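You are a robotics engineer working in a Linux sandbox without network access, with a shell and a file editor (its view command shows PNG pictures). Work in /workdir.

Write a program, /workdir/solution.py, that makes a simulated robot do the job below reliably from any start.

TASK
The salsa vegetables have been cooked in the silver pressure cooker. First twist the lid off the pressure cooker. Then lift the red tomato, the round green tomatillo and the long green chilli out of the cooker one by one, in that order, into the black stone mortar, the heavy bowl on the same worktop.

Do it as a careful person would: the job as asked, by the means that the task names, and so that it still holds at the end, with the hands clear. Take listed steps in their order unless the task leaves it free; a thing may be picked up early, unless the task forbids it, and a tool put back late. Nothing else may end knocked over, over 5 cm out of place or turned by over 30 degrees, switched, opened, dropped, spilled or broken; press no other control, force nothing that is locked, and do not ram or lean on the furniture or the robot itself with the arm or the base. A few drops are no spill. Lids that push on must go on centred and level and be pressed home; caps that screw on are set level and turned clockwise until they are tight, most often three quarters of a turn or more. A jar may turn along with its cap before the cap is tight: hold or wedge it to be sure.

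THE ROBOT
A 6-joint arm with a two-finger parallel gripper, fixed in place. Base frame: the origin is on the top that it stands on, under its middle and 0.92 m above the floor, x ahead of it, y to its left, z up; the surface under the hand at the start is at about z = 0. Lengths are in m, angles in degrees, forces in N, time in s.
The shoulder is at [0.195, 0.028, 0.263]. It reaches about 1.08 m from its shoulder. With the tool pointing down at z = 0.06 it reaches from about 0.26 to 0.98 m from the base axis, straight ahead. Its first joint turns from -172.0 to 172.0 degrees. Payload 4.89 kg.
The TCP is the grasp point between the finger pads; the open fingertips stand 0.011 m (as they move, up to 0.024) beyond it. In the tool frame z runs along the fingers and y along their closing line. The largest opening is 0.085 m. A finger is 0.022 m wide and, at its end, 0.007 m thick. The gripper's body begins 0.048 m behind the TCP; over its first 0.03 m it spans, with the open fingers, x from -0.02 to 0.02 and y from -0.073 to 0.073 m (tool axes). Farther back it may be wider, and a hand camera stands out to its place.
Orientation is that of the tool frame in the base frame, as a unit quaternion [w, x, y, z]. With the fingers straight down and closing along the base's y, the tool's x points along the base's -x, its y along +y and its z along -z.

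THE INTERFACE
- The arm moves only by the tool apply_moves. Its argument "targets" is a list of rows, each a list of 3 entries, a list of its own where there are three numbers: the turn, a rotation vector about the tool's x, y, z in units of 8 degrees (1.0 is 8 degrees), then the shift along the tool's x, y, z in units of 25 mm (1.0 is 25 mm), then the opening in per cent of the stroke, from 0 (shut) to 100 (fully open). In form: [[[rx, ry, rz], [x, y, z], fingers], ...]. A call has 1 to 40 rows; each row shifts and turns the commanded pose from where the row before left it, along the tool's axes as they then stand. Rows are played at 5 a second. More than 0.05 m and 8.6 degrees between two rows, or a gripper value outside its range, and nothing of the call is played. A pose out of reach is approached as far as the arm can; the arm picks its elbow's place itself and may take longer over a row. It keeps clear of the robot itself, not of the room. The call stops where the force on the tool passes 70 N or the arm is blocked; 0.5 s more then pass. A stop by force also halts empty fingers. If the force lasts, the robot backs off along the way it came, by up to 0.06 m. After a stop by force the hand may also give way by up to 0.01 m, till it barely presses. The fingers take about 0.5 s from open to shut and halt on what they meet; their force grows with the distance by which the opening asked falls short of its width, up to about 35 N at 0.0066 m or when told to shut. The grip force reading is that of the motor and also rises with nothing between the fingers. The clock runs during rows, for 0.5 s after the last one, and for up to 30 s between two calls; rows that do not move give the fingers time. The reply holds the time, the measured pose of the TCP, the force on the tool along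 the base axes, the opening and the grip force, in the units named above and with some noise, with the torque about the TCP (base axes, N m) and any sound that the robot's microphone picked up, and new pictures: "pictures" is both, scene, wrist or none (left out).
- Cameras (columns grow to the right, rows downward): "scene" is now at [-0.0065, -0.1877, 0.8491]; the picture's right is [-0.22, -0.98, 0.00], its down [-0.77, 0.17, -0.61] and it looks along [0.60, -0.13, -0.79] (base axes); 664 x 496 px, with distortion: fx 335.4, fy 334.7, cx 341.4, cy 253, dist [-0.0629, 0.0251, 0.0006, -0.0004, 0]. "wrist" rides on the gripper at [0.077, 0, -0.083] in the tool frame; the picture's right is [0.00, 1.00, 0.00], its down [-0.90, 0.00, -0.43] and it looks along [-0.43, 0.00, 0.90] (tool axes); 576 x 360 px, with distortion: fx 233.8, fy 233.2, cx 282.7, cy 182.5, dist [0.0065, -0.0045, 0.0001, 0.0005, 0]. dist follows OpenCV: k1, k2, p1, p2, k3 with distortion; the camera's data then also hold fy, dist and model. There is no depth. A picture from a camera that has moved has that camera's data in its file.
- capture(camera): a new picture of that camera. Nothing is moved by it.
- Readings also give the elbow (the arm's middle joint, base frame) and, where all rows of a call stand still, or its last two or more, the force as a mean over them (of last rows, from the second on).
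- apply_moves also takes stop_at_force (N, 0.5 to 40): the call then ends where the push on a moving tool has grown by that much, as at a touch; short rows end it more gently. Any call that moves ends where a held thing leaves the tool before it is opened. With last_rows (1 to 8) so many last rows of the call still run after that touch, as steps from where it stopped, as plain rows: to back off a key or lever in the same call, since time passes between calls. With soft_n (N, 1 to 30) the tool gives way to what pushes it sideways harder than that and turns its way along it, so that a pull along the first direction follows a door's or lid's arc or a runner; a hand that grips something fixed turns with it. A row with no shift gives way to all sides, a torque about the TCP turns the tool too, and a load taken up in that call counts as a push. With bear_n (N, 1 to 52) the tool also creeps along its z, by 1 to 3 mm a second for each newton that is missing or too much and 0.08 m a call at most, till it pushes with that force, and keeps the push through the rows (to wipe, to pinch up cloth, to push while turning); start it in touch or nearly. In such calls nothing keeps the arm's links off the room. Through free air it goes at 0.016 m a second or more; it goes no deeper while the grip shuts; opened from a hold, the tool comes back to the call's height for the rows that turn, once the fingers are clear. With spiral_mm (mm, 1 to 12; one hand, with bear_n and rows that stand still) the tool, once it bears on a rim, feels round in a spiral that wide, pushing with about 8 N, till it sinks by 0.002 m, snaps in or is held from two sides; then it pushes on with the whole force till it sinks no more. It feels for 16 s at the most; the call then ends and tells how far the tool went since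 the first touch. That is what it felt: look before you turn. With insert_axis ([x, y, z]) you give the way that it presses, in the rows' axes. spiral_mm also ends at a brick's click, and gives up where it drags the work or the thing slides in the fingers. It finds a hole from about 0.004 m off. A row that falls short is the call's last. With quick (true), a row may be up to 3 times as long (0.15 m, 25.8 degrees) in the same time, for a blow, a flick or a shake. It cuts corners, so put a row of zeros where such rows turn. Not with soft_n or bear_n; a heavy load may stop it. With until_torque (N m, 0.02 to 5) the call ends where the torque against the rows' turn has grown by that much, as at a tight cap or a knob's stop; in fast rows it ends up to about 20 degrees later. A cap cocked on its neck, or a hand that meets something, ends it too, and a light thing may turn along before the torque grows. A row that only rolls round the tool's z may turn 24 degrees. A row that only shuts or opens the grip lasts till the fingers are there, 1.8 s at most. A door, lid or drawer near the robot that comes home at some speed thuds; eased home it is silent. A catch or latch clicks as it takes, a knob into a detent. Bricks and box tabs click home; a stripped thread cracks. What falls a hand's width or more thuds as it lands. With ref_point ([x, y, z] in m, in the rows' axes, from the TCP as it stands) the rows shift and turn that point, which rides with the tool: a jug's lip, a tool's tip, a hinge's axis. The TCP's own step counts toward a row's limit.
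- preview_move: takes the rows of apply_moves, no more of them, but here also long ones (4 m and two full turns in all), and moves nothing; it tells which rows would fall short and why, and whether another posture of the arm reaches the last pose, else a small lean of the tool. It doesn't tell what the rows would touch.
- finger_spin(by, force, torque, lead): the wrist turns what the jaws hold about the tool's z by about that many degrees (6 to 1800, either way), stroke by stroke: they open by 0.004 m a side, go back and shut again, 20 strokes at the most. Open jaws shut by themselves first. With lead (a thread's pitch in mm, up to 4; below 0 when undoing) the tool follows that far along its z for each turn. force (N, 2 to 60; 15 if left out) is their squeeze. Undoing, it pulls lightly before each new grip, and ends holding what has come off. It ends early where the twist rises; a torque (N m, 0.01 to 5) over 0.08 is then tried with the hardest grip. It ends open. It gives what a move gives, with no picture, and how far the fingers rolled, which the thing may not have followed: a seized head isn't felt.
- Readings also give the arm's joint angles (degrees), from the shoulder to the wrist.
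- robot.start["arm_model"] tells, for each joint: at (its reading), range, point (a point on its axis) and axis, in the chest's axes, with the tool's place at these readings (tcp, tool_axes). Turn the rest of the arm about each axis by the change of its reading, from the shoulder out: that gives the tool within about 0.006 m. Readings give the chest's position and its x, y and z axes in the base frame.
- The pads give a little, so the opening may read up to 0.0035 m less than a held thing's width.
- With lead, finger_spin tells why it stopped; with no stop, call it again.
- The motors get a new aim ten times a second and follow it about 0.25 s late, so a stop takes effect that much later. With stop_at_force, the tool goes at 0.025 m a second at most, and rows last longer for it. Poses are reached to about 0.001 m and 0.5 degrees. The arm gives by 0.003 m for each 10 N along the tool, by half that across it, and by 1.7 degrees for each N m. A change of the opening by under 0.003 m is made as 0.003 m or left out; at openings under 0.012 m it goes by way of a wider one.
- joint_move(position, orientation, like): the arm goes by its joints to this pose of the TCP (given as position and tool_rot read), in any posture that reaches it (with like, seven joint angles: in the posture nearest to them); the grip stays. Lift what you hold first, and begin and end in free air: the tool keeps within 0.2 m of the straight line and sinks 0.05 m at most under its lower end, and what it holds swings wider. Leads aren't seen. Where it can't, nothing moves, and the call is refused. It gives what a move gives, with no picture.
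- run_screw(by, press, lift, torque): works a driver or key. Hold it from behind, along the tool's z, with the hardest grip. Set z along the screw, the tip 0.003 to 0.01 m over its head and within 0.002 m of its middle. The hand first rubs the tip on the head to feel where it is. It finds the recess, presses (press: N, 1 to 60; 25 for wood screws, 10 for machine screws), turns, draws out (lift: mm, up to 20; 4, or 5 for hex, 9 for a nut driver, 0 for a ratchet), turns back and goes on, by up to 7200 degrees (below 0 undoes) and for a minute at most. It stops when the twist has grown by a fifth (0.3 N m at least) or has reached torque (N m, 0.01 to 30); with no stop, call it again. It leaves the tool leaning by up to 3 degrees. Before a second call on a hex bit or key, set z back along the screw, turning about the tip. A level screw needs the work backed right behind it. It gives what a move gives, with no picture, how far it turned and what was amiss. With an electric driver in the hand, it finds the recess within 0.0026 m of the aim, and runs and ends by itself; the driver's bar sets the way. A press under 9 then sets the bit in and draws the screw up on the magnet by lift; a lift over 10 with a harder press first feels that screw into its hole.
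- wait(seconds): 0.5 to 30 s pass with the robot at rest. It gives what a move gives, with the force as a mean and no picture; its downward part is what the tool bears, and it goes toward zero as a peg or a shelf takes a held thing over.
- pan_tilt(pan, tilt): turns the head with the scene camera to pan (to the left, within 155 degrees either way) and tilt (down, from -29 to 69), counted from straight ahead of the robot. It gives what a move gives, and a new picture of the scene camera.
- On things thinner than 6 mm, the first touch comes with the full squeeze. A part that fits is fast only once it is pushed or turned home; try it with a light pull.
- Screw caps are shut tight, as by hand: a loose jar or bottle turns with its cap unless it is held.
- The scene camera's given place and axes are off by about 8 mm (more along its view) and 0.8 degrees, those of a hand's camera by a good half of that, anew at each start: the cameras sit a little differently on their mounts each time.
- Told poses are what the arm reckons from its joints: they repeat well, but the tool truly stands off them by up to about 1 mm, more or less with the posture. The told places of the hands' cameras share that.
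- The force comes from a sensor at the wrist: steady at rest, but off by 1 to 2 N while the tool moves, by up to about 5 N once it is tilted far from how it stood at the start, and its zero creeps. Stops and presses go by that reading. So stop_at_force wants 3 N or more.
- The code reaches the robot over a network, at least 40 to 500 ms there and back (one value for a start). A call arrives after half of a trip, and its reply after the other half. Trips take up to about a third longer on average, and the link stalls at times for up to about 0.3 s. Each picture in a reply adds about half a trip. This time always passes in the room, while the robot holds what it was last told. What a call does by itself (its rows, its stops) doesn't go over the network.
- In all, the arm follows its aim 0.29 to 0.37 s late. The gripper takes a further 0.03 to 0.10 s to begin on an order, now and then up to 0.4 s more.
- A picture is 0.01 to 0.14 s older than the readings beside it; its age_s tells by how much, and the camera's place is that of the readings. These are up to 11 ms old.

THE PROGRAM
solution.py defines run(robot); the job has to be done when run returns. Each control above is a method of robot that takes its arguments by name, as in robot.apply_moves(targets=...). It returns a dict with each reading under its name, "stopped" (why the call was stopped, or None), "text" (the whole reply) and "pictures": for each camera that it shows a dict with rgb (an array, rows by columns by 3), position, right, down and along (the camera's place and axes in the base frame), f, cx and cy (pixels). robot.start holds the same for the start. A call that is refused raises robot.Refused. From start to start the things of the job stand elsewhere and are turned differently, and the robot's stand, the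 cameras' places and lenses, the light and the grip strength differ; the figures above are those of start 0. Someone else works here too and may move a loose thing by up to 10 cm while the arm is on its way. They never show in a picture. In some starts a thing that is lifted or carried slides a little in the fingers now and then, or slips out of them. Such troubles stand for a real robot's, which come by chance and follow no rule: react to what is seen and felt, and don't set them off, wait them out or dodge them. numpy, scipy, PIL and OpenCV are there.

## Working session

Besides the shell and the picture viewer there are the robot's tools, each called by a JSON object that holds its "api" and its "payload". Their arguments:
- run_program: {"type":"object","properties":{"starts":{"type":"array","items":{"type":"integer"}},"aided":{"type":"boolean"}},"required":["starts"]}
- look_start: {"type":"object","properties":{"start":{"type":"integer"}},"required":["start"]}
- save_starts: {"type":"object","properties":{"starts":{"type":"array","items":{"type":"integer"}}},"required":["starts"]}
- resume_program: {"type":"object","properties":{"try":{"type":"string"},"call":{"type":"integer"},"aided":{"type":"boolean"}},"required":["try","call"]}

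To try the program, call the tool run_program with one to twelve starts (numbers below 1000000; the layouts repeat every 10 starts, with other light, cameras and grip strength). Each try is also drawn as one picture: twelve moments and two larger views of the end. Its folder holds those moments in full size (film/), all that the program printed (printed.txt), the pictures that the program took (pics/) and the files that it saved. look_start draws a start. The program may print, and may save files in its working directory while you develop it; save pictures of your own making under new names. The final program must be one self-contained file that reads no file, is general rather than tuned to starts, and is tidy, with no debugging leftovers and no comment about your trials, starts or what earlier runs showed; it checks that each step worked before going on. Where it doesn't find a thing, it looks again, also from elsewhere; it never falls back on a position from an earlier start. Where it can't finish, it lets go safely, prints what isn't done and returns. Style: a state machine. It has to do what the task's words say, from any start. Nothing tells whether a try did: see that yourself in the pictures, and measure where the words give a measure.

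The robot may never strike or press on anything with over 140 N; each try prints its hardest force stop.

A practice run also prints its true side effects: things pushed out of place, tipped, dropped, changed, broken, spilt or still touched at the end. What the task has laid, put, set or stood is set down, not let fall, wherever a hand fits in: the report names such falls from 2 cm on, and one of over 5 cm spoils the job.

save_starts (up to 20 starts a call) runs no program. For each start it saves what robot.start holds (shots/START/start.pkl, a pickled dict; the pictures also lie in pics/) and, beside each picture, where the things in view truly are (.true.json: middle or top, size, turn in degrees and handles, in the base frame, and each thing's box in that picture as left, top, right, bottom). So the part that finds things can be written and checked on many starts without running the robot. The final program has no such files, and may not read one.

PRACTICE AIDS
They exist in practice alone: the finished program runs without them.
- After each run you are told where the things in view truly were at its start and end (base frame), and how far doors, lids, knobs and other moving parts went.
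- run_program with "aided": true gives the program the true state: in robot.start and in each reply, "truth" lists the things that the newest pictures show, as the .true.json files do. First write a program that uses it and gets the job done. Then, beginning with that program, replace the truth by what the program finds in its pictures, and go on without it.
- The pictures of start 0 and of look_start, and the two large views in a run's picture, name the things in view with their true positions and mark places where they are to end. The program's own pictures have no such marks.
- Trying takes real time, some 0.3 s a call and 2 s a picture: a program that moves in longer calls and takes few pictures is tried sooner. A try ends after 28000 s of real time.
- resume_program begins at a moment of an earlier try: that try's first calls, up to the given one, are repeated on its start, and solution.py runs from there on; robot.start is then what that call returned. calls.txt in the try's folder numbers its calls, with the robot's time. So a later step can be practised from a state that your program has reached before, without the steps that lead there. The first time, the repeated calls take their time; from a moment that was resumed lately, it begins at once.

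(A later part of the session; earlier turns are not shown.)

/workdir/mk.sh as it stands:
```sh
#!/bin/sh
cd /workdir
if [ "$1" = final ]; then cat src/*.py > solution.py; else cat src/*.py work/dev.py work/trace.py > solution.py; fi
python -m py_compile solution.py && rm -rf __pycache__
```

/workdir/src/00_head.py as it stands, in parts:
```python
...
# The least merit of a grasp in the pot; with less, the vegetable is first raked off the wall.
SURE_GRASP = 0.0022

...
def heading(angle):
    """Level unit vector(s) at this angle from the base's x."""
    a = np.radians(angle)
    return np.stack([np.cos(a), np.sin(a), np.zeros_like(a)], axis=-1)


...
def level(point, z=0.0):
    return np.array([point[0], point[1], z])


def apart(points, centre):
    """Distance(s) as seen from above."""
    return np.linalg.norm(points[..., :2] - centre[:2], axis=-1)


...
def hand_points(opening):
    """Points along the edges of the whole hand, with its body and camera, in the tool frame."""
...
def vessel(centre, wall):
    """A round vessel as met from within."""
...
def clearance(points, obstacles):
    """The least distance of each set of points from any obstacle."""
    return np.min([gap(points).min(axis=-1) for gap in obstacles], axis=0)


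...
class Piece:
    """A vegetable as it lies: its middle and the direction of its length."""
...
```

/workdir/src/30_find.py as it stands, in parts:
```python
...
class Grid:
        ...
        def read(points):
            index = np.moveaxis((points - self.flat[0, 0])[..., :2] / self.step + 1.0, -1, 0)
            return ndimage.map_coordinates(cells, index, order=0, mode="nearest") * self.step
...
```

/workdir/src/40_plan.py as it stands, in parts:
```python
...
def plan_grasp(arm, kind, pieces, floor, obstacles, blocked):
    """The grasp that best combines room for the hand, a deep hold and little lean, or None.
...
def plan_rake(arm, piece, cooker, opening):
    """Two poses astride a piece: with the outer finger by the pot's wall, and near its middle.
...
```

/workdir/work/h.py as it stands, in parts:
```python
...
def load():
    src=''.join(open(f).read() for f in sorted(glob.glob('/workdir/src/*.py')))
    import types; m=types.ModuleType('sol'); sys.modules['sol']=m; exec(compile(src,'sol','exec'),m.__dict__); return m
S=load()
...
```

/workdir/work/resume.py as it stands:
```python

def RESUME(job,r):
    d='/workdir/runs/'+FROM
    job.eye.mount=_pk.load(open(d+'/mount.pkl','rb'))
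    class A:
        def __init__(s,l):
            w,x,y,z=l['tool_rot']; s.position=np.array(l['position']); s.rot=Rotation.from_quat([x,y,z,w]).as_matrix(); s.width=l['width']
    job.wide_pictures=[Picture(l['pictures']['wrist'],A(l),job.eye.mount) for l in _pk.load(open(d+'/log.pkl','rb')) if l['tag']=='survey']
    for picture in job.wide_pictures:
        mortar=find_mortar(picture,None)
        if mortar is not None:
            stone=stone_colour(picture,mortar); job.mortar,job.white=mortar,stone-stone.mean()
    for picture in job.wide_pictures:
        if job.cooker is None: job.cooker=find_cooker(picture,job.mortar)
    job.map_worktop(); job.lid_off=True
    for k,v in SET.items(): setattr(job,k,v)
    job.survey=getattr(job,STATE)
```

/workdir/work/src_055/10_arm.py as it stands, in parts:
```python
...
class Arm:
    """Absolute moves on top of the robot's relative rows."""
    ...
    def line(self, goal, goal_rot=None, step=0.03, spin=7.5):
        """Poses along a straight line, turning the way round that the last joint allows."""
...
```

```bash
cd /workdir; cat > work/t29.py <<'E'
import sys,re; sys.path.insert(0,'work')
from h import *
class R: start=pickle.load(open(glob.glob('shots/*/start.pkl')[0],'rb'))
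arm=S.Arm(R); K={k.name:k for k in S.VEGETABLES}
for d in sorted(glob.glob('runs/04[5-9]*/trace.txt')+glob.glob('runs/05[0-5]*/trace.txt')):
    t=open(d).read()
    c=re.findall(r'cooker \[\s*([-\d.]+)\s+([-\d.]+)',t)
    g=re.findall(r"plan_grasp \('(\w+)', \[([-\d.]+), ([-\d.]+), ([-\d.]+)\], (-?\d+)",t)
    if not c: continue
    pot=S.level([float(x) for x in c[-1]]); P={}
    for n,x,y,z,a in g:
        if K[n] not in P: P[K[n]]=S.Piece(K[n],np.array([float(x),float(y),float(z)]),float(a))
    if len(P)<3: continue
    out=[]
    for k in S.VEGETABLES:
        r=S.apart(P[k].centre,pot)
        gr=S.plan_grasp(arm,k,P,0.006,[S.vessel(pot,S.POT_WALL)],[]); P.pop(k)
        out.append('%s r%.1f m%.1f'%(k.name,r*1e3,gr.merit*1e3))
    print(d,*out)
# rake path clearance
pot=np.array([0.49,-0.44,0]); ob=[S.vessel(pot,S.POT_WALL)]
for k in S.VEGETABLES:
    for b in (-50,40,130,220):
        p=S.Piece(k,pot+0.07*S.heading(b),0); o=k.width+0.007
        a,z=S.plan_rake(arm,p,pot,o); arm.aim=a; arm.reading=dict(arm.reading); 
        poses=arm.line(*z,step=0.002,spin=1.0); pts=S.hand_points(o)
        print(k.name,b,len(poses),[round(1e3*float(S.clearance(q+pts@Q.T,ob)),1) for q,Q in poses[::4]+poses[-1:]],[round(1e3*float((q+pts@Q.T)[:,2].min()),1) for q,Q in poses[::4]], S.apart(a[0],pot).round(3),S.apart(z[0],pot).round(3))
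E
python work/t29.py
```

```text
runs/048_start20/trace.txt tomato r43.6 m4.5 tomatillo r5.8 m6.8 chilli r47.1 m4.6
runs/048_start21/trace.txt tomato r44.3 m4.5 tomatillo r5.3 m6.8 chilli r47.5 m4.5
runs/048_start9/trace.txt tomato r44.0 m4.5 tomatillo r5.5 m6.8 chilli r47.2 m4.6
runs/049_start20/trace.txt tomato r44.2 m4.5 tomatillo r5.4 m6.8 chilli r45.9 m4.6
runs/049_start22/trace.txt tomato r43.5 m4.5 tomatillo r6.4 m6.8 chilli r47.4 m4.6
runs/049_start23/trace.txt tomato r43.8 m4.5 tomatillo r5.9 m6.8 chilli r47.0 m4.6
runs/049_start24/trace.txt tomato r44.0 m4.5 tomatillo r6.6 m6.8 chilli r47.0 m4.6
runs/049_start25/trace.txt tomato r43.2 m4.6 tomatillo r6.3 m6.8 chilli r47.9 m4.0
runs/049_start26/trace.txt tomato r43.9 m4.5 tomatillo r6.1 m6.8 chilli r46.8 m4.6
runs/054_start1/trace.txt tomato r44.1 m4.5 tomatillo r5.8 m6.8 chilli r46.9 m4.6
runs/054_start5/trace.txt tomato r43.3 m4.3 tomatillo r6.0 m6.8 chilli r46.7 m4.6
runs/054_start7/trace.txt tomato r44.1 m4.5 tomatillo r5.6 m6.8 chilli r46.2 m4.6
runs/055_start11/trace.txt tomato r44.1 m4.5 tomatillo r5.4 m6.8 chilli r46.5 m4.6
runs/055_start2/trace.txt tomato r43.3 m4.5 tomatillo r6.4 m6.8 chilli r47.6 m4.3
runs/055_start3/trace.txt tomato r43.7 m4.3 tomatillo r5.1 m6.8 chilli r56.9 m2.2
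runs/055_start6/trace.txt tomato r42.9 m4.6 tomatillo r6.4 m6.8 chilli r47.6 m4.4
tomato -50 14 [6.6, 9.2, 11.9, 14.8, 15.5] [9.0, 8.8, 8.9, 9.0] 0.05 0.031
tomato 40 14 [6.6, 9.2, 11.9, 14.8, 15.5] [9.0, 8.8, 8.9, 9.0] 0.05 0.031
tomato 130 14 [6.6, 9.2, 11.9, 14.8, 15.5] [9.0, 8.8, 8.9, 9.0] 0.05 0.031
tomato 220 14 [6.6, 9.2, 11.9, 14.8, 15.5] [9.0, 8.8, 8.9, 9.0] 0.05 0.031
tomatillo -50 14 [6.7, 9.6, 12.6, 15.6, 15.8] [9.0, 8.8, 8.9, 9.0] 0.051 0.031
tomatillo 40 14 [6.7, 9.6, 12.6, 15.6, 15.8] [9.0, 8.8, 8.9, 9.0] 0.051 0.031
tomatillo 130 14 [6.7, 9.6, 12.6, 15.6, 15.8] [9.0, 8.8, 8.9, 9.0] 0.051 0.031
tomatillo 220 14 [6.7, 9.6, 12.6, 15.6, 15.8] [9.0, 8.8, 8.9, 9.0] 0.051 0.031
chilli -50 15 [7.4, 10.9, 13.5, 16.2, 17.2] [9.0, 8.9, 8.8, 8.9] 0.059 0.03
chilli 40 15 [7.4, 10.9, 13.5, 16.2, 17.2] [9.0, 8.9, 8.8, 8.9] 0.059 0.03
chilli 130 15 [7.4, 10.9, 13.5, 16.2, 17.2] [9.0, 8.9, 8.8, 8.9] 0.059 0.03
chilli 220 15 [7.4, 10.9, 13.5, 16.2, 17.2] [9.0, 8.9, 8.8, 8.9] 0.059 0.03
```

```bash
cd /workdir; sed -i 's/^SURE_GRASP = 0.0022/SURE_GRASP = 0.0025/' src/00_head.py; ./mk.sh; (cat work/resume.py; echo "FROM='055_start8'; STATE='fetch'; SET={}") >> solution.py; python -m py_compile solution.py; rm -rf __pycache__
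```

```text
(no output)
```

{"api": "resume_program", "payload": {"try": "055_start8", "call": 96, "aided": true}}

```text
start 8: the program ran to its end; ended at 563 s after 115 calls; force stops 0; side effects: none; picture: runs/065_start8/film.png
truly, at the start (base frame, m): pressure cooker middle [0.569, -0.527, 0.075], turned 45.0 degrees; lava stone mortar middle [0.806, 0.127, 0.05], turned 45.0 degrees; stone pestle middle [0.665, 0.17, 0.052], turned 45.0 degrees
truly, at the end (base frame, m): pressure cooker middle [0.568, -0.527, 0.075], turned 44.0 degrees; plum tomato middle [0.826, 0.134, 0.067], turned 107.0 degrees; lava stone mortar middle [0.806, 0.127, 0.05], turned 45.0 degrees; tomatillo middle [0.773, 0.148, 0.065], turned 47.0 degrees; jalapeno chilli middle [0.778, 0.103, 0.057], turned 142.0 degrees; tortilla press lid middle [0.921, -0.026, 0.143], turned to 112.0 degrees (shut 0.0, open 112.0); stone pestle middle [0.665, 0.17, 0.052], turned 45.0 degrees; serrano chilli middle [0.977, 0.155, 0.008], turned 61.0 degrees; serrano chilli middle [1.0, 0.131, 0.008], turned 53.0 degrees; tongs middle [0.777, -0.091, 0.015], turned 135.0 degrees; clay casserole middle [0.725, 0.357, 0.022], turned 135.0 degrees
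truly, parts that move: tortilla press lid turns from 0 (shut) to 112 (open) degrees: 112 at the start, 112 to 112 on the way, 112 at the end
Done: the lid is off and the tomato, tomatillo and chilli are in the mortar.
```

```bash
cd /workdir; grep -v "#" runs/065*/trace.txt | cut -c1-190
```

```text
> fetch 225.0
    plan_grasp ('tomato', [0.4651, -0.5198, 0.029], 127, [0.4662, -0.5184, 0.0311], [[-32.0, 26.0, 0.0], -140.0], 0.085, 'merit', -0.0033)
    plan_rake ('tomato', [0.4651, -0.5198, 0.029], 127, 0.0719, [0.4813, -0.5054, 0.0441], [[-12.0, 27.0, 0.0], -45.0])
   feel False 248.1 [0.4818, -0.5054, 0.0638] [1.0, -1.0, 0.4] 0.0554 0.1
   feel True 250.8 [0.4765, -0.51, 0.0638] [0.8, -0.3, -0.4] 0.0554 0.0
   feel True 257.2 [0.4779, -0.5095, 0.0443] [0.6, -1.1, -0.1] 0.0554 0.1
> fetch 263.7
    plan_grasp ('tomato', [0.4936, -0.4997, 0.029], 129, [0.4937, -0.4996, 0.0304], [[-5.0, 2.0, 0.0], -140.0], 0.085, 'merit', 0.0046)
   feel False 286.2 [0.4918, -0.4995, 0.0435] [0.0, -0.5, 1.3] 0.085 0.1
   feel False 288.6 [0.4941, -0.5, 0.0297] [0.3, -0.6, 0.2] 0.085 0.1
   grip None 300.2 [0.4938, -0.5, 0.0307] [0.1, 0.0, 1.4] 0.0651 3.6
> deliver 315.1
    plan_set_down ([0.02, 0.005, 0.072], 9, [])
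   feel False 326.4 [0.8273, 0.1347, 0.1217] [-0.1, -0.2, -0.5] 0.0651 3.0
   feel True 332.9 [0.8269, 0.1346, 0.0698] [-0.4, -0.8, 0.8] 0.0651 3.7
> check_mortar 337.0
> fetch 341.4
    plan_grasp ('tomatillo', [0.565, -0.4777, 0.026], 81, [0.5626, -0.4793, 0.036], [[9.0, -13.0, 0.0], -39.0], 0.0629, 'merit', 0.006)
   feel False 363.5 [0.5629, -0.4795, 0.0486] [0.3, -0.7, 0.7] 0.0632 0.1
   feel False 365.6 [0.5628, -0.4797, 0.0367] [-0.3, -0.7, 0.3] 0.0632 0.1
   grip None 373.3 [0.5626, -0.48, 0.0366] [-0.2, -0.3, 1.4] 0.0429 5.0
> deliver 384.6
    plan_set_down ([-0.03, 0.02, 0.078], -41, ['tomato'])
   feel False 397.2 [0.7766, 0.1482, 0.1285] [0.3, -0.8, -0.2] 0.0417 2.1
   feel True 403.8 [0.7767, 0.148, 0.0773] [0.5, 0.0, 0.2] 0.041 10.1
> check_mortar 407.9
> fetch 413.2
    plan_grasp ('chilli', [0.5706, -0.5286, 0.0185], -138, [0.5543, -0.5206, 0.0389], [[-18.0, -37.0, 0.0], -176.0], 0.046225, 'merit', -0.0142)
    plan_rake ('chilli', [0.5706, -0.5286, 0.0185], -138, 0.0783, [0.5589, -0.5133, 0.0417], [[-27.0, -12.0, 0.0], 45.0])
   feel False 438.5 [0.5589, -0.513, 0.062] [-0.4, -0.7, 1.0] 0.0316 0.1
   feel True 440.2 [0.5602, -0.5148, 0.0619] [-0.7, -0.1, 1.1] 0.0316 0.1
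   feel True 447.0 [0.5603, -0.5137, 0.0439] [-0.3, -0.5, 1.2] 0.0316 0.0
> fetch 452.9
    plan_grasp ('chilli', [0.5647, -0.5245, 0.0185], -137, [0.5598, -0.5168, 0.0386], [[-21.0, -13.0, 0.0], 44.0], 0.0376, 'merit', -0.0069)
    plan_rake ('chilli', [0.5647, -0.5245, 0.0185], -137, 0.0712, [0.5581, -0.5143, 0.0417], [[-27.0, -12.0, 0.0], 43.0])
   feel False 477.1 [0.5583, -0.5142, 0.0617] [-0.3, -0.6, 1.1] 0.0308 0.0
   feel True 479.1 [0.5597, -0.5158, 0.0619] [-1.1, 0.6, 1.6] 0.0308 0.1
   feel False 485.7 [0.5595, -0.5151, 0.0423] [-0.4, -0.2, 1.0] 0.0308 0.0
> fetch 492.4
    plan_grasp ('chilli', [0.5418, -0.5042, 0.0185], 49, [0.5372, -0.5022, 0.036], [[-6.0, -15.0, 0.0], -132.0], 0.0376, 'merit', 0.0039)
   feel False 517.4 [0.5378, -0.5027, 0.0481] [-0.4, 0.5, 1.2] 0.0371 0.1
   feel False 519.5 [0.5378, -0.5027, 0.0365] [-0.5, -0.6, 1.4] 0.0371 0.0
   grip None 521.1 [0.5378, -0.5026, 0.0367] [-0.2, -0.9, 2.0] 0.0226 5.5
> deliver 534.2
    plan_set_down ([-0.025, -0.025, 0.093], -31, ['tomato', 'tomatillo'])
   feel False 546.9 [0.7816, 0.1039, 0.1292] [0.0, -0.2, 0.3] 0.0226 4.7
   feel True 553.4 [0.7821, 0.1038, 0.0767] [0.7, 0.3, 0.0] 0.0218 4.1
> check_mortar 557.5
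```

```bash
cd /workdir; rm -rf work/src_065; cp -r src work/src_065; ./mk.sh
```

```text
(no output)
```

{"api": "run_program", "payload": {"starts": [27,28,29,32,34,40], "aided": true}}

```text
start 27: the program ran to its end; ended at 436 s after 162 calls; force stops 0; side effects: none; picture: runs/066_start27/film.png
truly, at the start (base frame, m): pressure cooker middle [0.534, -0.491, 0.075], turned 45.0 degrees; lava stone mortar middle [0.788, 0.123, 0.05], turned 46.0 degrees; pressure cooker lid middle [0.53, -0.488, 0.178], turned 45.0 degrees
truly, at the end (base frame, m): pressure cooker middle [0.532, -0.491, 0.075], turned 43.0 degrees; plum tomato middle [0.808, 0.122, 0.067], turned -98.0 degrees; lava stone mortar middle [0.788, 0.123, 0.05], turned 46.0 degrees; tomatillo middle [0.762, 0.148, 0.064], turned 52.0 degrees; jalapeno chilli middle [0.758, 0.102, 0.057], turned 143.0 degrees; tortilla press lid middle [0.885, 0.009, 0.143], turned to 112.0 degrees (shut 0.0, open 112.0); serrano chilli middle [0.941, 0.191, 0.008], turned 61.0 degrees; serrano chilli middle [0.964, 0.167, 0.008], turned 53.0 degrees; stone pestle middle [0.629, 0.205, 0.052], turned 45.0 degrees; tongs middle [0.742, -0.056, 0.015], turned 135.0 degrees; tortilla press middle [0.979, -0.088, 0.025], turned 45.0 degrees
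truly, parts that move: tortilla press lid turns from 0 (shut) to 112 (open) degrees: 112 at the start, 112 to 112 on the way, 112 at the end
Setback in 'lay_lid_down': the load slipped out of the fingers.
Setback in 'fetch': the load slipped out of the fingers.
Done: the lid is off and the tomato, tomatillo and chilli are in the mortar.

start 28: the program ran to its end; ended at 309 s after 122 calls; force stops 0; side effects: none; picture: runs/066_start28/film.png
truly, at the start (base frame, m): pressure cooker middle [0.569, -0.527, 0.075], turned 45.0 degrees; lava stone mortar middle [0.806, 0.127, 0.05], turned 45.0 degrees; tortilla press lid middle [0.921, -0.026, 0.143], turned to 112.0 degrees (shut 0.0, open 112.0); stone pestle middle [0.665, 0.17, 0.052], turned 45.0 degrees; tongs middle [0.777, -0.091, 0.015], turned 135.0 degrees
truly, at the end (base frame, m): pressure cooker middle [0.567, -0.528, 0.075], turned 44.0 degrees; plum tomato middle [0.824, 0.128, 0.067], turned -95.0 degrees; lava stone mortar middle [0.806, 0.127, 0.05], turned 45.0 degrees; tomatillo middle [0.777, 0.148, 0.064], turned 64.0 degrees; jalapeno chilli middle [0.777, 0.109, 0.054], turned 139.0 degrees; tortilla press lid middle [0.921, -0.026, 0.143], turned to 112.0 degrees (shut 0.0, open 112.0); stone pestle middle [0.665, 0.17, 0.052], turned 45.0 degrees; serrano chilli middle [0.977, 0.155, 0.008], turned 61.0 degrees; serrano chilli middle [1.0, 0.131, 0.008], turned 53.0 degrees; tongs middle [0.777, -0.091, 0.015], turned 135.0 degrees; clay casserole middle [0.725, 0.357, 0.022], turned 135.0 degrees
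truly, parts that move: tortilla press lid turns from 0 (shut) to 112 (open) degrees: 112 at the start, 112 to 112 on the way, 112 at the end
Done: the lid is off and the tomato, tomatillo and chilli are in the mortar.

start 29: the program ran to its end; ended at 322 s after 123 calls; force stops 0; side effects: none; picture: runs/066_start29/film.png
truly, at the start (base frame, m): pressure cooker middle [0.534, -0.491, 0.075], turned 45.0 degrees; lava stone mortar middle [0.796, 0.107, 0.05], turned -42.0 degrees; pressure cooker lid middle [0.53, -0.488, 0.178], turned 45.0 degrees
truly, at the end (base frame, m): pressure cooker middle [0.532, -0.492, 0.075], turned 43.0 degrees; plum tomato middle [0.813, 0.112, 0.067], turned -77.0 degrees; lava stone mortar middle [0.796, 0.107, 0.05], turned -42.0 degrees; tomatillo middle [0.766, 0.133, 0.064], turned 43.0 degrees; jalapeno chilli middle [0.768, 0.092, 0.054], turned 142.0 degrees; tortilla press lid middle [0.885, 0.009, 0.143], turned to 112.0 degrees (shut 0.0, open 112.0); serrano chilli middle [0.941, 0.191, 0.008], turned 61.0 degrees; serrano chilli middle [0.964, 0.167, 0.008], turned 53.0 degrees; stone pestle middle [0.629, 0.205, 0.052], turned 45.0 degrees; tongs middle [0.742, -0.056, 0.015], turned 135.0 degrees; tortilla press middle [0.979, -0.088, 0.025], turned 45.0 degrees
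truly, parts that move: tortilla press lid turns from 0 (shut) to 112 (open) degrees: 112 at the start, 112 to 112 on the way, 112 at the end
Done: the lid is off and the tomato, tomatillo and chilli are in the mortar.

start 32: the program ran to its end; ended at 316 s after 129 calls; force stops 0; side effects: none; picture: runs/066_start32/film.png
truly, at the start (base frame, m): pressure cooker middle [0.569, -0.527, 0.075], turned 45.0 degrees; lava stone mortar middle [0.838, 0.073, 0.05], turned -43.0 degrees; pressure cooker lid middle [0.565, -0.523, 0.178], turned 45.0 degrees
truly, at the end (base frame, m): pressure cooker middle [0.567, -0.526, 0.075], turned 41.0 degrees; plum tomato middle [0.856, 0.078, 0.067], turned -79.0 degrees; lava stone mortar middle [0.838, 0.072, 0.05], turned -43.0 degrees; tomatillo middle [0.808, 0.093, 0.064], turned 55.0 degrees; jalapeno chilli middle [0.811, 0.043, 0.057], turned 145.0 degrees; tortilla press lid middle [0.921, -0.026, 0.143], turned to 112.0 degrees (shut 0.0, open 112.0); serrano chilli middle [0.977, 0.155, 0.008], turned 61.0 degrees; stone pestle middle [0.665, 0.17, 0.052], turned 45.0 degrees; serrano chilli middle [1.0, 0.131, 0.008], turned 53.0 degrees; tongs middle [0.777, -0.091, 0.015], turned 135.0 degrees; tortilla press middle [1.014, -0.123, 0.025], turned 45.0 degrees
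truly, parts that move: tortilla press lid turns from 0 (shut) to 112 (open) degrees: 112 at the start, 112 to 112 on the way, 112 at the end
Done: the lid is off and the tomato, tomatillo and chilli are in the mortar.

start 34: the program ran to its end; ended at 348 s after 129 calls; force stops 0; side effects: plum tomato broken; picture: runs/066_start34/film.png
truly, at the start (base frame, m): pressure cooker middle [0.569, -0.456, 0.075], turned 45.0 degrees; lava stone mortar middle [0.828, 0.152, 0.05], turned 47.0 degrees; pressure cooker lid middle [0.565, -0.452, 0.178], turned 45.0 degrees
truly, at the end (base frame, m): pressure cooker middle [0.567, -0.456, 0.075], turned 42.0 degrees; plum tomato middle [0.845, 0.156, 0.067], turned -83.0 degrees; lava stone mortar middle [0.827, 0.152, 0.05], turned 48.0 degrees; tomatillo middle [0.799, 0.177, 0.064], turned 65.0 degrees; jalapeno chilli middle [0.803, 0.13, 0.054], turned 155.0 degrees; tortilla press lid middle [0.921, 0.044, 0.143], turned to 112.0 degrees (shut 0.0, open 112.0); stone pestle middle [0.665, 0.24, 0.052], turned 45.0 degrees; serrano chilli middle [0.977, 0.226, 0.008], turned 61.0 degrees; serrano chilli middle [1.0, 0.202, 0.008], turned 53.0 degrees; tongs middle [0.777, -0.02, 0.015], turned 135.0 degrees; tortilla press middle [1.014, -0.052, 0.025], turned 45.0 degrees
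truly, parts that move: tortilla press lid turns from 0 (shut) to 112 (open) degrees: 112 at the start, 112 to 112 on the way, 112 at the end; flour cupboard drawer slides from 0 (shut) to 390 (open) mm: 0 at the start, 0 to 0 on the way, 0 at the end
Done: the lid is off and the tomato, tomatillo and chilli are in the mortar.

start 40: the program ran to its end; ended at 327 s after 125 calls; force stops 0; side effects: none; picture: runs/066_start40/film.png
truly, at the start (base frame, m): pressure cooker middle [0.534, -0.491, 0.075], turned 45.0 degrees; lava stone mortar middle [0.793, 0.122, 0.05], turned -45.0 degrees; pressure cooker lid middle [0.53, -0.488, 0.178], turned 45.0 degrees
truly, at the end (base frame, m): pressure cooker middle [0.533, -0.492, 0.075], turned 45.0 degrees; plum tomato middle [0.813, 0.122, 0.067], turned -93.0 degrees; lava stone mortar middle [0.792, 0.122, 0.05], turned -45.0 degrees; tomatillo middle [0.77, 0.149, 0.064], turned 48.0 degrees; jalapeno chilli middle [0.765, 0.104, 0.054], turned 144.0 degrees; tortilla press lid middle [0.885, 0.009, 0.143], turned to 112.0 degrees (shut 0.0, open 112.0); serrano chilli middle [0.941, 0.191, 0.008], turned 61.0 degrees; serrano chilli middle [0.964, 0.167, 0.008], turned 53.0 degrees; stone pestle middle [0.629, 0.205, 0.052], turned 45.0 degrees; tongs middle [0.742, -0.056, 0.015], turned 135.0 degrees; tortilla press middle [0.979, -0.088, 0.025], turned 45.0 degrees
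truly, parts that move: tortilla press lid turns from 0 (shut) to 112 (open) degrees: 112 at the start, 112 to 112 on the way, 112 at the end
Done: the lid is off and the tomato, tomatillo and chilli are in the mortar.
```

```bash
cd /workdir; awk '/^> fetch/{f=1} f' runs/066_start34/trace.txt | cut -c1-200 | head -120; grep -n "lift_lid" -A14 runs/066_start34/trace.txt | cut -c1-160
```

```text
> fetch 124.6
     #54 apply rows 3 g 85.0  126.7 [0.5639, -0.4339, 0.3525] [0.3, -0.5, -0.3] 0.0851 0.0  
    plan_grasp ('tomato', [0.4873, -0.3671, 0.029], 46, [0.4875, -0.3673, 0.0304], [[7.0, 7.0, -0.0], 136.0], 0.085, 'merit', 0.0045)
     #56 apply rows 27 g 85.0  134.1 [0.4889, -0.3671, 0.3002] [0.5, -1.2, 0.5] 0.0851 0.0  
     #57 apply rows 3 g 85.0  135.7 [0.4884, -0.3671, 0.2599] [0.3, -0.5, -0.1] 0.0851 0.1  
     #58 apply rows 40 g 85.0 {'stop_at_force': 6.0} 144.7 [0.489, -0.3681, 0.0607] [0.7, -1.3, 0.3] 0.0851 0.1  
     #59 apply rows 4 g 85.0 {'stop_at_force': 6.0} 146.5 [0.488, -0.3676, 0.0426] [0.6, -0.8, 0.2] 0.0851 0.1  
   feel False 146.5 [0.488, -0.3676, 0.0426] [0.6, -0.8, 0.2] 0.0851 0.1
     #60 apply rows 6 g 85.0 {'stop_at_force': 4.0} 148.7 [0.4873, -0.3672, 0.03] [0.3, -0.7, -0.1] 0.0851 0.0  
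   feel False 148.7 [0.4873, -0.3672, 0.03] [0.3, -0.7, -0.1] 0.0851 0.0
     #61 apply rows 2 g 67.0  150.6 [0.4874, -0.3673, 0.0302] [0.7, -0.7, -0.9] 0.068 2.4 stopped in row 2: the held thing left the too 
     #62 apply rows 2 g 74.0  152.2 [0.4874, -0.3672, 0.0301] [0.7, -0.6, -0.3] 0.0745 0.0  
     #63 apply rows 2 g 66.0  154.2 [0.4875, -0.3672, 0.0299] [0.3, -1.1, -0.9] 0.0673 1.1 stopped in row 2: the held thing left the too 
     #64 apply rows 2 g 71.6  155.8 [0.4875, -0.3672, 0.0298] [-0.1, -0.9, 0.1] 0.0718 0.1  
     #65 apply rows 2 g 63.6  157.5 [0.4876, -0.3672, 0.0299] [0.4, -1.6, 0.1] 0.065 3.4 stopped in row 2: the held thing left the too 
   grip None 157.5 [0.4876, -0.3672, 0.0299] [0.4, -1.6, 0.1] 0.065 3.4
     #66 apply rows 5 g 63.6  159.6 [0.4879, -0.3672, 0.0594] [0.1, -1.1, -1.7] 0.065 2.8  
     #67 apply rows 11 g 63.6  162.8 [0.4869, -0.3674, 0.2593] [0.5, -0.8, -1.3] 0.065 3.5  
     #68 apply rows 34 g 63.6  170.5 [0.2915, -0.1766, 0.2594] [0.7, -0.2, -0.7] 0.065 3.5  
     #69 apply rows 17 g 63.6  174.9 [0.4712, 0.1833, 0.2593] [0.1, -0.7, -0.3] 0.065 3.7  
> deliver 174.9
     #70 apply rows 1 g 63.6  176.0 [0.4714, 0.1832, 0.2594] [0.1, -0.8, -0.7] 0.065 3.0  
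     #71 apply rows 19 g 63.6  180.8 [0.8423, 0.154, 0.2595] [0.2, 0.1, -0.7] 0.065 2.9  
    plan_set_down ([0.02, 0.005, 0.071], 10, [])
     #73 apply rows 3 g 63.6  183.1 [0.8491, 0.1573, 0.2091] [0.7, -0.5, -0.9] 0.065 3.1  
     #74 apply rows 18 g 63.6 {'stop_at_force': 5.0} 187.6 [0.8494, 0.1573, 0.1215] [0.3, -0.5, -0.5] 0.065 3.3  
   feel False 187.6 [0.8494, 0.1573, 0.1215] [0.3, -0.5, -0.5] 0.065 3.3
     #75 apply rows 33 g 63.6 {'stop_at_force': 3.0} 194.1 [0.8495, 0.1575, 0.0687] [-0.1, -0.4, -0.7] 0.065 2.9 stopped in row 29: the force on the tool chan 
   feel True 194.1 [0.8495, 0.1575, 0.0687] [-0.1, -0.4, -0.7] 0.065 2.9
     #76 apply rows 2 g 75.0  195.7 [0.8495, 0.1574, 0.0701] [0.0, -0.2, 0.5] 0.0752 0.1  
     #77 apply rows 8 g 75.0  198.3 [0.8496, 0.1574, 0.1193] [0.2, -0.3, -0.2] 0.0752 0.1  
> check_mortar 198.3
     #78 apply rows 9 g 75.0  201.1 [0.8489, 0.1578, 0.3306] [0.1, -0.6, 0.0] 0.0752 0.2  
     #79 apply rows 3 g 85.0  202.6 [0.8415, 0.1553, 0.3644] [0.4, 0.3, -0.7] 0.0851 0.1  
> fetch 202.6
     #81 apply rows 23 g 85.0  208.8 [0.5603, -0.4332, 0.3527] [0.6, -0.6, -0.3] 0.0851 0.1  
     #82 apply rows 2 g 85.0  210.2 [0.5637, -0.4341, 0.3524] [0.8, -1.5, 0.1] 0.0851 0.0  
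    plan_grasp ('tomatillo', [0.5206, -0.404, 0.026], 99, [0.521, -0.4045, 0.0335], [[4.0, 3.0, -0.0], -51.0], 0.0629, 'merit', 0.0067)
     #84 apply rows 4 g 62.9  213.1 [0.5214, -0.4034, 0.2995] [0.7, -0.3, 0.1] 0.0631 0.0  
     #85 apply rows 3 g 62.9  214.6 [0.5213, -0.4037, 0.2593] [0.1, -0.1, 0.2] 0.0631 0.0  
     #86 apply rows 40 g 62.9 {'stop_at_force': 6.0} 223.6 [0.5206, -0.4032, 0.0591] [0.5, 0.0, 0.6] 0.0631 0.1  
     #87 apply rows 3 g 62.9 {'stop_at_force': 6.0} 225.2 [0.5206, -0.4033, 0.0441] [-0.3, -1.4, 0.7] 0.0631 0.2  
   feel False 225.2 [0.5206, -0.4033, 0.0441] [-0.3, -1.4, 0.7] 0.0631 0.2
     #88 apply rows 6 g 62.9 {'stop_at_force': 4.0} 227.4 [0.5204, -0.4031, 0.0316] [0.9, -0.7, -0.3] 0.0631 0.0  
   feel False 227.4 [0.5204, -0.4031, 0.0316] [0.9, -0.7, -0.3] 0.0631 0.0
     #89 apply rows 2 g 40.7  229.8 [0.5205, -0.4031, 0.032] [0.6, -0.7, 0.0] 0.0437 8.8  
   grip None 229.8 [0.5205, -0.4031, 0.032] [0.6, -0.7, 0.0] 0.0437 8.8
     #90 apply rows 5 g 40.7  231.8 [0.5204, -0.4032, 0.0626] [0.0, -0.8, -0.2] 0.0437 8.4  
     #91 apply rows 10 g 40.7  234.8 [0.5209, -0.4035, 0.2606] [0.8, -0.4, -0.4] 0.0437 8.0  
     #92 apply rows 13 g 40.7  238.4 [0.2925, -0.1768, 0.2607] [0.6, -0.4, -0.4] 0.0437 8.5  
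     #93 apply rows 17 g 40.7  242.8 [0.4726, 0.1829, 0.2614] [0.9, -0.8, 0.2] 0.0437 8.2  
> deliver 242.8
     #94 apply rows 1 g 40.7  243.9 [0.4726, 0.1829, 0.2615] [0.5, -1.0, -0.3] 0.0437 7.4  
     #95 apply rows 19 g 40.7  248.8 [0.8427, 0.153, 0.2583] [-0.3, -0.2, -0.4] 0.0437 8.0  
    plan_set_down ([-0.03, 0.02, 0.078], -40, ['tomato'])
     #97 apply rows 9 g 40.7  252.4 [0.7991, 0.1716, 0.2101] [0.3, -0.9, 0.3] 0.0437 7.5  
     #98 apply rows 18 g 40.7 {'stop_at_force': 5.0} 256.9 [0.7991, 0.1716, 0.1237] [1.1, -0.2, 0.3] 0.0437 8.4  
   feel False 256.9 [0.7991, 0.1716, 0.1237] [1.1, -0.2, 0.3] 0.0437 8.4
     #99 apply rows 33 g 40.7 {'stop_at_force': 3.0} 263.6 [0.7994, 0.1718, 0.0705] [0.6, 0.1, -0.2] 0.0437 8.9 stopped in row 29: the force on the tool chan 
   feel True 263.6 [0.7994, 0.1718, 0.0705] [0.6, 0.1, -0.2] 0.0437 8.9
     #100 apply rows 2 g 53.7  265.2 [0.7994, 0.1718, 0.0705] [0.4, -0.3, 0.3] 0.0543 0.0  
     #101 apply rows 8 g 53.7  267.7 [0.7994, 0.1715, 0.1208] [0.2, -0.5, 0.1] 0.0543 0.1  
> check_mortar 267.7
     #102 apply rows 8 g 53.7  270.3 [0.7979, 0.1719, 0.3296] [0.0, 0.0, 0.3] 0.0543 0.1  
     #103 apply rows 8 g 85.0  272.9 [0.8406, 0.1547, 0.3641] [0.7, -0.5, 0.0] 0.0851 0.1  
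> fetch 272.9
     #105 apply rows 23 g 85.0  279.1 [0.5599, -0.4336, 0.3527] [0.8, -0.8, -0.5] 0.0851 0.0  
     #106 apply rows 2 g 85.0  280.4 [0.5638, -0.4342, 0.3529] [0.9, -0.3, -0.9] 0.0851 0.0  
    plan_grasp ('chilli', [0.5446, -0.4376, 0.0185], 52, [0.5411, -0.4349, 0.0351], [[-9.0, -12.0, 0.0], -128.0], 0.0376, 'merit', 0.0046)
     #108 apply rows 17 g 37.6  285.5 [0.5413, -0.4349, 0.3003] [0.4, 0.1, 1.1] 0.038 0.1  
     #109 apply rows 3 g 37.6  287.1 [0.5413, -0.4349, 0.2597] [0.4, 0.5, 1.3] 0.038 0.0  
     #110 apply rows 40 g 37.6 {'stop_at_force': 6.0} 296.0 [0.5418, -0.4356, 0.0611] [0.8, 0.1, 1.8] 0.038 0.0  
     #111 apply rows 3 g 37.6 {'stop_at_force': 6.0} 297.7 [0.5419, -0.4355, 0.0457] [0.2, 0.4, 1.5] 0.038 0.0  
   feel False 297.7 [0.5419, -0.4355, 0.0457] [0.2, 0.4, 1.5] 0.038 0.0
     #112 apply rows 6 g 37.6 {'stop_at_force': 4.0} 299.8 [0.5417, -0.4353, 0.0347] [0.0, 0.4, 1.8] 0.038 0.0  
   feel False 299.8 [0.5417, -0.4353, 0.0347] [0.0, 0.4, 1.8] 0.038 0.0
     #113 apply rows 2 g 20.0  301.4 [0.5416, -0.4352, 0.0347] [-0.4, 0.1, 0.8] 0.0224 6.1  
   grip None 301.4 [0.5416, -0.4352, 0.0347] [-0.4, 0.1, 0.8] 0.0224 6.1
     #114 apply rows 5 g 20.0  303.3 [0.5415, -0.435, 0.0642] [0.8, 0.6, 0.4] 0.0224 6.2  
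     #115 apply rows 10 g 20.0  306.2 [0.5409, -0.4343, 0.2586] [0.5, 0.6, 0.4] 0.0224 6.0  
     #116 apply rows 20 g 20.0  311.2 [0.2917, -0.1449, 0.2571] [0.0, -0.7, -0.4] 0.0224 6.5  
     #117 apply rows 16 g 20.0  315.5 [0.5008, 0.1835, 0.2598] [0.5, -0.5, 0.9] 0.0224 6.4  
> deliver 315.5
     #118 apply rows 1 g 20.0  316.6 [0.5008, 0.1835, 0.2599] [0.5, -0.3, 0.5] 0.0224 6.2  
     #119 apply rows 18 g 20.0  321.2 [0.8415, 0.1545, 0.2595] [0.0, -0.5, 0.1] 0.0224 6.4  
    plan_set_down ([-0.025, -0.03, 0.096], -20, ['tomato', 'tomatillo'])
     #121 apply rows 5 g 20.0  325.9 [0.8039, 0.1235, 0.2095] [0.5, 0.0, -0.1] 0.0224 6.2  
     #122 apply rows 17 g 20.0 {'stop_at_force': 5.0} 330.3 [0.8038, 0.1231, 0.1264] [0.4, 0.3, 0.2] 0.0224 6.1  
   feel False 330.3 [0.8038, 0.1231, 0.1264] [0.4, 0.3, 0.2] 0.0224 6.1
     #123 apply rows 33 g 20.0 {'stop_at_force': 3.0} 336.7 [0.8044, 0.124, 0.0755] [0.7, -0.4, 0.2] 0.022 5.8 stopped in row 28: the force on the tool chan 
   feel True 336.7 [0.8044, 0.124, 0.0755] [0.7, -0.4, 0.2] 0.022 5.8
     #124 apply rows 2 g 32.0  338.3 [0.8049, 0.126, 0.0766] [6.6, 7.0, 1.3] 0.0312 0.1  
     #125 apply rows 8 g 32.0  341.0 [0.8043, 0.1233, 0.1253] [0.1, -0.3, 0.0] 0.0323 0.0  
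     #126 apply rows 2 g 32.0  342.4 [0.8045, 0.1259, 0.1268] [0.5, 0.0, -0.1] 0.0323 0.0  
> check_mortar 342.4
     #127 apply rows 8 g 32.0  344.9 [0.8051, 0.1259, 0.3307] [0.5, 0.1, 0.5] 0.0323 0.0  
     #128 apply rows 6 g 85.0  347.1 [0.843, 0.1559, 0.3642] [0.3, -0.4, -0.1] 0.0851 0.0  
44:> lift_lid 80.6
45-     #37 apply rows 6 g 55.2  83.5 [0.5164, -0.3992, 0.2901] [0.5, 0.4, 0.5] 0.0559 0.1  
46-     #38 apply rows 3 g 55.2  85.0 [0.5166, -0.3991, 0.2558] [0.3, -0.2, 0.5] 0.0559 0.0  
47-     #39 apply rows 8 g 55.2 {'stop_at_force': 6.0} 87.6 [0.5168, -0.3994, 0.2192] [0.7, -0.4, 0.7] 0.0559 0.0  
48-   feel False 87.6 [0.5168, -0.3994, 0.2192] [0.7, -0.4, 0.7] 0.0559 0.0
49-     #40 apply rows 7 g 55.2 {'stop_at_force': 4.0} 89.9 [0.5168, -0.3993, 0.2072] [1.2, -1.4, -0.2] 0.0559 0.1  
50-   feel False 89.9 [0.5168, -0.3993, 0.2072] [1.2, -1.4, -0.2] 0.0559 0.1
51-     #41 wait  {'seconds': 0.5} 91.2 [0.5168, -0.3993, 0.2072] [0.9, -1.4, 0.0] 0.0559 0.1  
52-     #42 apply rows 4 g 0.0  93.2 [0.5167, -0.3998, 0.2077] [-0.4, 1.0, 4.6] 0.0281 36.6  
53-     #43 apply rows 6 g 0.0  95.3 [0.5165, -0.3996, 0.2145] [0.3, -0.3, -6.2] 0.0281 36.8  
54-     #44 wait  {'seconds': 0.5} 96.6 [0.5165, -0.3996, 0.2145] [0.4, -0.3, -5.9] 0.0281 36.6  
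55-> lay_lid_down 96.6
56-     #45 apply rows 4 g 0.0  98.4 [0.5166, -0.3995, 0.2509] [0.4, -0.5, -5.4] 0.0281 36.4  
57-     #46 apply rows 14 g 0.0  102.1 [0.5247, -0.1278, 0.2512] [0.6, -0.4, -4.8] 0.0281 36.8  
58-     #47 apply rows 33 g 0.0 {'stop_at_force': 10.0} 109.8 [0.5246, -0.1275, 0.0865] [0.4, -0.9, -4.2] 0.0281 36.9  
```

```bash
cd /workdir; for d in runs/066_*; do echo $d; grep -A10 "^> lift_lid" $d/trace.txt | grep " g 0.0" | head -1 | cut -c1-140; awk '/plan_grasp \(.tomato/{f=1} /^> check_mortar/{if(f) exit} f' $d/trace.txt | grep "#" | awk '{printf "%s/%s/%s ", $6,$(NF-1),$NF} END{print ""}' | cut -c1-700; done
```

```text
runs/066_start27
     #42 apply rows 4 g 0.0  95.4 [0.4827, -0.4368, 0.2076] [0.3, 0.1, 0.2] 0.0282 33.7  
85.0/0.0851/0.1 85.0/0.0851/0.0 85.0/0.0851/0.0 85.0/0.0851/0.0 85.0/0.0851/0.1 66.5/0.0685/5.8 66.5/the/too [0.452,/0.0672/0.1 63.3/0.0634/0.1 60.1/0.0602/0.1 60.1/0.0602/0.1 
runs/066_start28
     #41 apply rows 4 g 0.0  84.5 [0.5168, -0.4738, 0.2079] [0.0, 5.6, 0.8] 0.0281 29.0  
85.0/0.0851/0.2 85.0/0.0851/0.1 85.0/0.0851/0.2 85.0/0.0851/0.1 85.0/0.0851/0.0 65.9/0.0686/5.0 65.9/0.0683/4.8 65.9/0.0683/4.6 65.9/0.0683/4.8 65.9/0.0683/4.6 65.9/0.0683/4.8 65.9/0.0683/5.2 65.9/0.0683/4.9 65.9/0.0683/4.5 65.9/tool/chan 78.3/0.0789/0.1 78.3/0.0789/0.1 
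runs/066_start29
     #41 apply rows 4 g 0.0  88.5 [0.481, -0.4378, 0.2081] [0.4, -0.3, 0.3] 0.0281 34.3  
85.0/0.0851/0.0 85.0/0.0851/0.1 85.0/0.0851/0.0 85.0/0.0851/0.1 85.0/0.0851/0.0 66.5/0.0692/4.9 66.5/0.0688/3.5 66.5/0.0688/3.7 66.5/0.0688/4.0 66.5/0.0688/3.9 66.5/0.0688/3.7 66.5/0.0688/4.2 66.5/0.0688/4.0 66.5/0.0688/3.8 66.5/tool/chan 79.2/0.0794/0.1 79.2/0.0794/0.1 
runs/066_start32
     #42 apply rows 4 g 0.0  83.8 [0.518, -0.4692, 0.2068] [-0.1, 0.4, 1.1] 0.0281 38.6  
85.0/0.0847/0.1 85.0/0.0847/0.0 85.0/0.0847/0.0 85.0/0.0847/0.1 85.0/0.0847/0.0 67.3/the/too 72.9/0.073/0.1 64.9/0.0669/5.0 64.9/0.0669/4.4 64.9/0.0669/4.8 64.9/0.0669/4.7 64.9/0.0669/4.7 64.9/0.0669/5.0 64.9/0.0669/4.6 64.9/0.0669/4.2 64.9/0.0669/4.3 64.9/tool/chan 76.9/0.0771/0.1 76.9/0.0771/0.0 
runs/066_start34
     #42 apply rows 4 g 0.0  93.2 [0.5167, -0.3998, 0.2077] [-0.4, 1.0, 4.6] 0.0281 36.6  
85.0/0.0851/0.0 85.0/0.0851/0.1 85.0/0.0851/0.1 85.0/0.0851/0.1 85.0/0.0851/0.0 67.0/the/too 74.0/0.0745/0.0 66.0/the/too 71.6/0.0718/0.1 63.6/the/too 63.6/0.065/2.8 63.6/0.065/3.5 63.6/0.065/3.5 63.6/0.065/3.7 63.6/0.065/3.0 63.6/0.065/2.9 63.6/0.065/3.1 63.6/0.065/3.3 63.6/tool/chan 75.0/0.0752/0.1 75.0/0.0752/0.1 
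runs/066_start40
     #41 apply rows 4 g 0.0  87.9 [0.4803, -0.4388, 0.208] [-0.3, -1.5, 2.4] 0.0281 30.5  
85.0/0.0847/0.1 85.0/0.0847/0.1 85.0/0.0847/0.0 85.0/0.0847/0.1 85.0/0.0847/0.0 66.0/0.0684/5.9 66.0/0.0684/5.2 66.0/0.0684/5.0 66.0/0.0684/5.5 66.0/0.0684/5.4 66.0/0.0684/5.3 66.0/0.0684/4.8 66.0/0.0684/5.3 66.0/0.0684/5.0 66.0/tool/chan 78.4/0.0787/0.2 78.4/0.0787/0.0 
```

```bash
cd /workdir; sed -n '58,68p;120,127p' runs/066_start34/calls.txt | cut -c1-200; cat > solution.py <<'E'
def run(robot):
    print(robot.wait(seconds=0.5)["text"][:600])
E
cat work/exp_grip.py | head -80; grep -rl "broken" runs/*/printed.txt runs/*/*.txt 2>/dev/null | head; ls runs/066_start34
```

```text
58 144.7 s apply_moves
59 146.5 s apply_moves
60 148.7 s apply_moves
61 150.6 s apply_moves
62 152.2 s apply_moves
63 154.2 s apply_moves
64 155.8 s apply_moves
65 157.5 s apply_moves
66 159.6 s apply_moves
67 162.8 s apply_moves
68 170.5 s apply_moves
120 321.4 s capture
121 325.9 s apply_moves
122 330.3 s apply_moves
123 336.7 s apply_moves
124 338.3 s apply_moves
125 341.0 s apply_moves
126 342.4 s apply_moves
127 344.9 s apply_moves


def run(robot):
    arm=Arm(robot)
    t=[arm.reading['clock']]
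    def show(tag):
        r=arm.reading
        p=robot.capture(camera='wrist'); off=None
        for x in p.get('truth') or []:
            if x['name']=='plum tomato': off=np.round((np.array(x['centre'])-arm.position)@arm.rot*1e3,1).tolist(),round(wrap(x['yaw']-lean_and_yaw(arm.rot)[1])),x['tilt']
        print(tag,'%.1f'%(r['clock']-t[0]),r['position'][2],r['ft_force'],'w',r['width'],'g',r['grip_force'],(r['stopped'] or '')[:40],off); t[0]=r['clock']
    arm.set_fingers(0.074,rows=1)
    arm.set_fingers(0.0678,rows=1); show('67.8')
    if arm.squeeze<2:
        w=arm.width
        arm.set_fingers(w+0.004,rows=1)
        arm.set_fingers(w-0.0022,rows=1); show('again')
    g=arm.aim
    for k in range(3):
        arm.follow(arm.line(arm.aim[0]+0.03*UP,step=0.006)); show('up')
        arm.follow(arm.line(level(arm.aim[0],0.26),step=0.02)); show('up')
        p=arm.aim[0]
        arm.follow(arm.line([0.6,-0.3,0.26],hand_down(10.),step=0.02,spin=6)); show('over')
        arm.follow(arm.line([0.75,0.1,0.26],hand_down(10.),step=0.02,spin=6)); show('over')
        arm.follow(arm.line(p,g[1],step=0.02,spin=6)); show('back')
        if arm.squeeze<0.5: break
        arm.follow(arm.line(g[0]+0.003*UP,step=0.01)); show('down')
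calls.txt
film
film.png
log.pkl
mount.pkl
pics
printed.txt
solution.py
trace.txt
```

{"api": "resume_program", "payload": {"try": "066_start34", "call": 66, "aided": true}}

```text
start 34: the program ran to its end; ended at 161 s after 1 calls; force stops 0; side effects: plum tomato broken; plum tomato is still touched; picture: runs/067_start34/film.png
truly, at the start (base frame, m): pressure cooker middle [0.569, -0.456, 0.075], turned 45.0 degrees; lava stone mortar middle [0.828, 0.152, 0.05], turned 47.0 degrees; pressure cooker lid middle [0.565, -0.452, 0.178], turned 45.0 degrees
truly, at the end (base frame, m): pressure cooker middle [0.567, -0.456, 0.075], turned 42.0 degrees; plum tomato middle [0.486, -0.366, 0.059], turned 42.0 degrees; lava stone mortar middle [0.828, 0.152, 0.05], turned 47.0 degrees; tomatillo middle [0.52, -0.404, 0.026], turned 42.0 degrees; jalapeno chilli middle [0.548, -0.435, 0.019], turned 42.0 degrees; pressure cooker lid middle [0.594, -0.133, 0.028], turned 86.0 degrees; flour cupboard drawer middle [0.686, -0.544, -0.145], slid to 0.0 (shut 0.0, open 0.39)
truly, parts that move: tortilla press lid turns from 0 (shut) to 112 (open) degrees: 112 at the start, 112 to 112 on the way, 112 at the end; flour cupboard drawer slides from 0 (shut) to 390 (open) mm: 0 at the start, 0 to 0 on the way, 0 at the end
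clock: 160.9
position: [0.4876, -0.3669, 0.0595]
tool_rot: [-0.035, 0.921, -0.379, -0.082]
ft_force: [0.1, -1.6, -1.6]
mean force: [0.0, -1.32, -1.64]
moment: [0.24, -0.02, -0.01]
width: 0.065
grip_force: 3.0
joint angles: [-53.7, 34.2, 0.0, 105.4, 129.6, 91.5, 171.1]
elbow: [0.2069, -0.1889, 0.6139]
chest position: [0.0, 0.0001, 0.2629]
chest axes: [[1.0, 0.0, 0.0], [0.0, 1.0, 0.0], [0.0, 0.0, 1.0]]
head pan, tilt: [-3.9, 47.7]
```

{"api": "resume_program", "payload": {"try": "066_start34", "call": 61, "aided": true}}

```text
start 34: the program ran to its end; ended at 152 s after 1 calls; force stops 0; side effects: plum tomato is still touched; picture: runs/068_start34/film.png
truly, at the start (base frame, m): pressure cooker middle [0.569, -0.456, 0.075], turned 45.0 degrees; lava stone mortar middle [0.828, 0.152, 0.05], turned 47.0 degrees; pressure cooker lid middle [0.565, -0.452, 0.178], turned 45.0 degrees
truly, at the end (base frame, m): pressure cooker middle [0.567, -0.456, 0.075], turned 42.0 degrees; plum tomato middle [0.487, -0.366, 0.029], turned 42.0 degrees; lava stone mortar middle [0.828, 0.152, 0.05], turned 47.0 degrees; tomatillo middle [0.52, -0.404, 0.026], turned 42.0 degrees; jalapeno chilli middle [0.548, -0.435, 0.019], turned 42.0 degrees; pressure cooker lid middle [0.594, -0.133, 0.028], turned 86.0 degrees; flour cupboard drawer middle [0.686, -0.544, -0.145], slid to 0.0 (shut 0.0, open 0.39)
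truly, parts that move: tortilla press lid turns from 0 (shut) to 112 (open) degrees: 112 at the start, 112 to 112 on the way, 112 at the end; flour cupboard drawer slides from 0 (shut) to 390 (open) mm: 0 at the start, 0 to 0 on the way, 0 at the end
clock: 151.9
position: [0.4876, -0.3673, 0.03]
tool_rot: [-0.035, 0.921, -0.38, -0.083]
ft_force: [0.8, -0.4, -0.8]
mean force: [0.55, -0.71, -0.86]
moment: [0.06, 0.09, 0.04]
width: 0.068
grip_force: 1.8
joint angles: [-53.8, 37.5, 0.0, 105.7, 133.1, 91.5, 171.1]
elbow: [0.2191, -0.2049, 0.5999]
chest position: [0.0, 0.0001, 0.2629]
chest axes: [[1.0, 0.0, 0.0], [0.0, 1.0, 0.0], [0.0, 0.0, 1.0]]
head pan, tilt: [-3.9, 47.7]
```

{"api": "resume_program", "payload": {"try": "066_start34", "call": 63, "aided": true}}

```text
start 34: the program ran to its end; ended at 156 s after 1 calls; force stops 0; side effects: plum tomato is still touched; picture: runs/069_start34/film.png
truly, at the start (base frame, m): pressure cooker middle [0.569, -0.456, 0.075], turned 45.0 degrees; lava stone mortar middle [0.828, 0.152, 0.05], turned 47.0 degrees; pressure cooker lid middle [0.565, -0.452, 0.178], turned 45.0 degrees
truly, at the end (base frame, m): pressure cooker middle [0.567, -0.456, 0.075], turned 42.0 degrees; plum tomato middle [0.487, -0.366, 0.029], turned 42.0 degrees; lava stone mortar middle [0.828, 0.152, 0.05], turned 47.0 degrees; tomatillo middle [0.52, -0.404, 0.026], turned 42.0 degrees; jalapeno chilli middle [0.548, -0.435, 0.019], turned 42.0 degrees; pressure cooker lid middle [0.594, -0.133, 0.028], turned 86.0 degrees; flour cupboard drawer middle [0.686, -0.544, -0.145], slid to 0.0 (shut 0.0, open 0.39)
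truly, parts that move: flour cupboard drawer slides from 0 (shut) to 390 (open) mm: 0 at the start, 0 to 0 on the way, 0 at the end
clock: 155.5
position: [0.4877, -0.3673, 0.0296]
tool_rot: [-0.035, 0.921, -0.38, -0.082]
ft_force: [0.3, -0.7, -0.3]
mean force: [0.28, -0.84, 0.01]
moment: [0.06, -0.04, 0.04]
width: 0.0673
grip_force: 1.4
joint angles: [-53.8, 37.5, 0.0, 105.8, 133.2, 91.5, 171.1]
elbow: [0.2191, -0.2049, 0.5999]
chest position: [0.0, 0.0001, 0.2629]
chest axes: [[1.0, 0.0, 0.0], [0.0, 1.0, 0.0], [0.0, 0.0, 1.0]]
head pan, tilt: [-3.9, 47.7]
```

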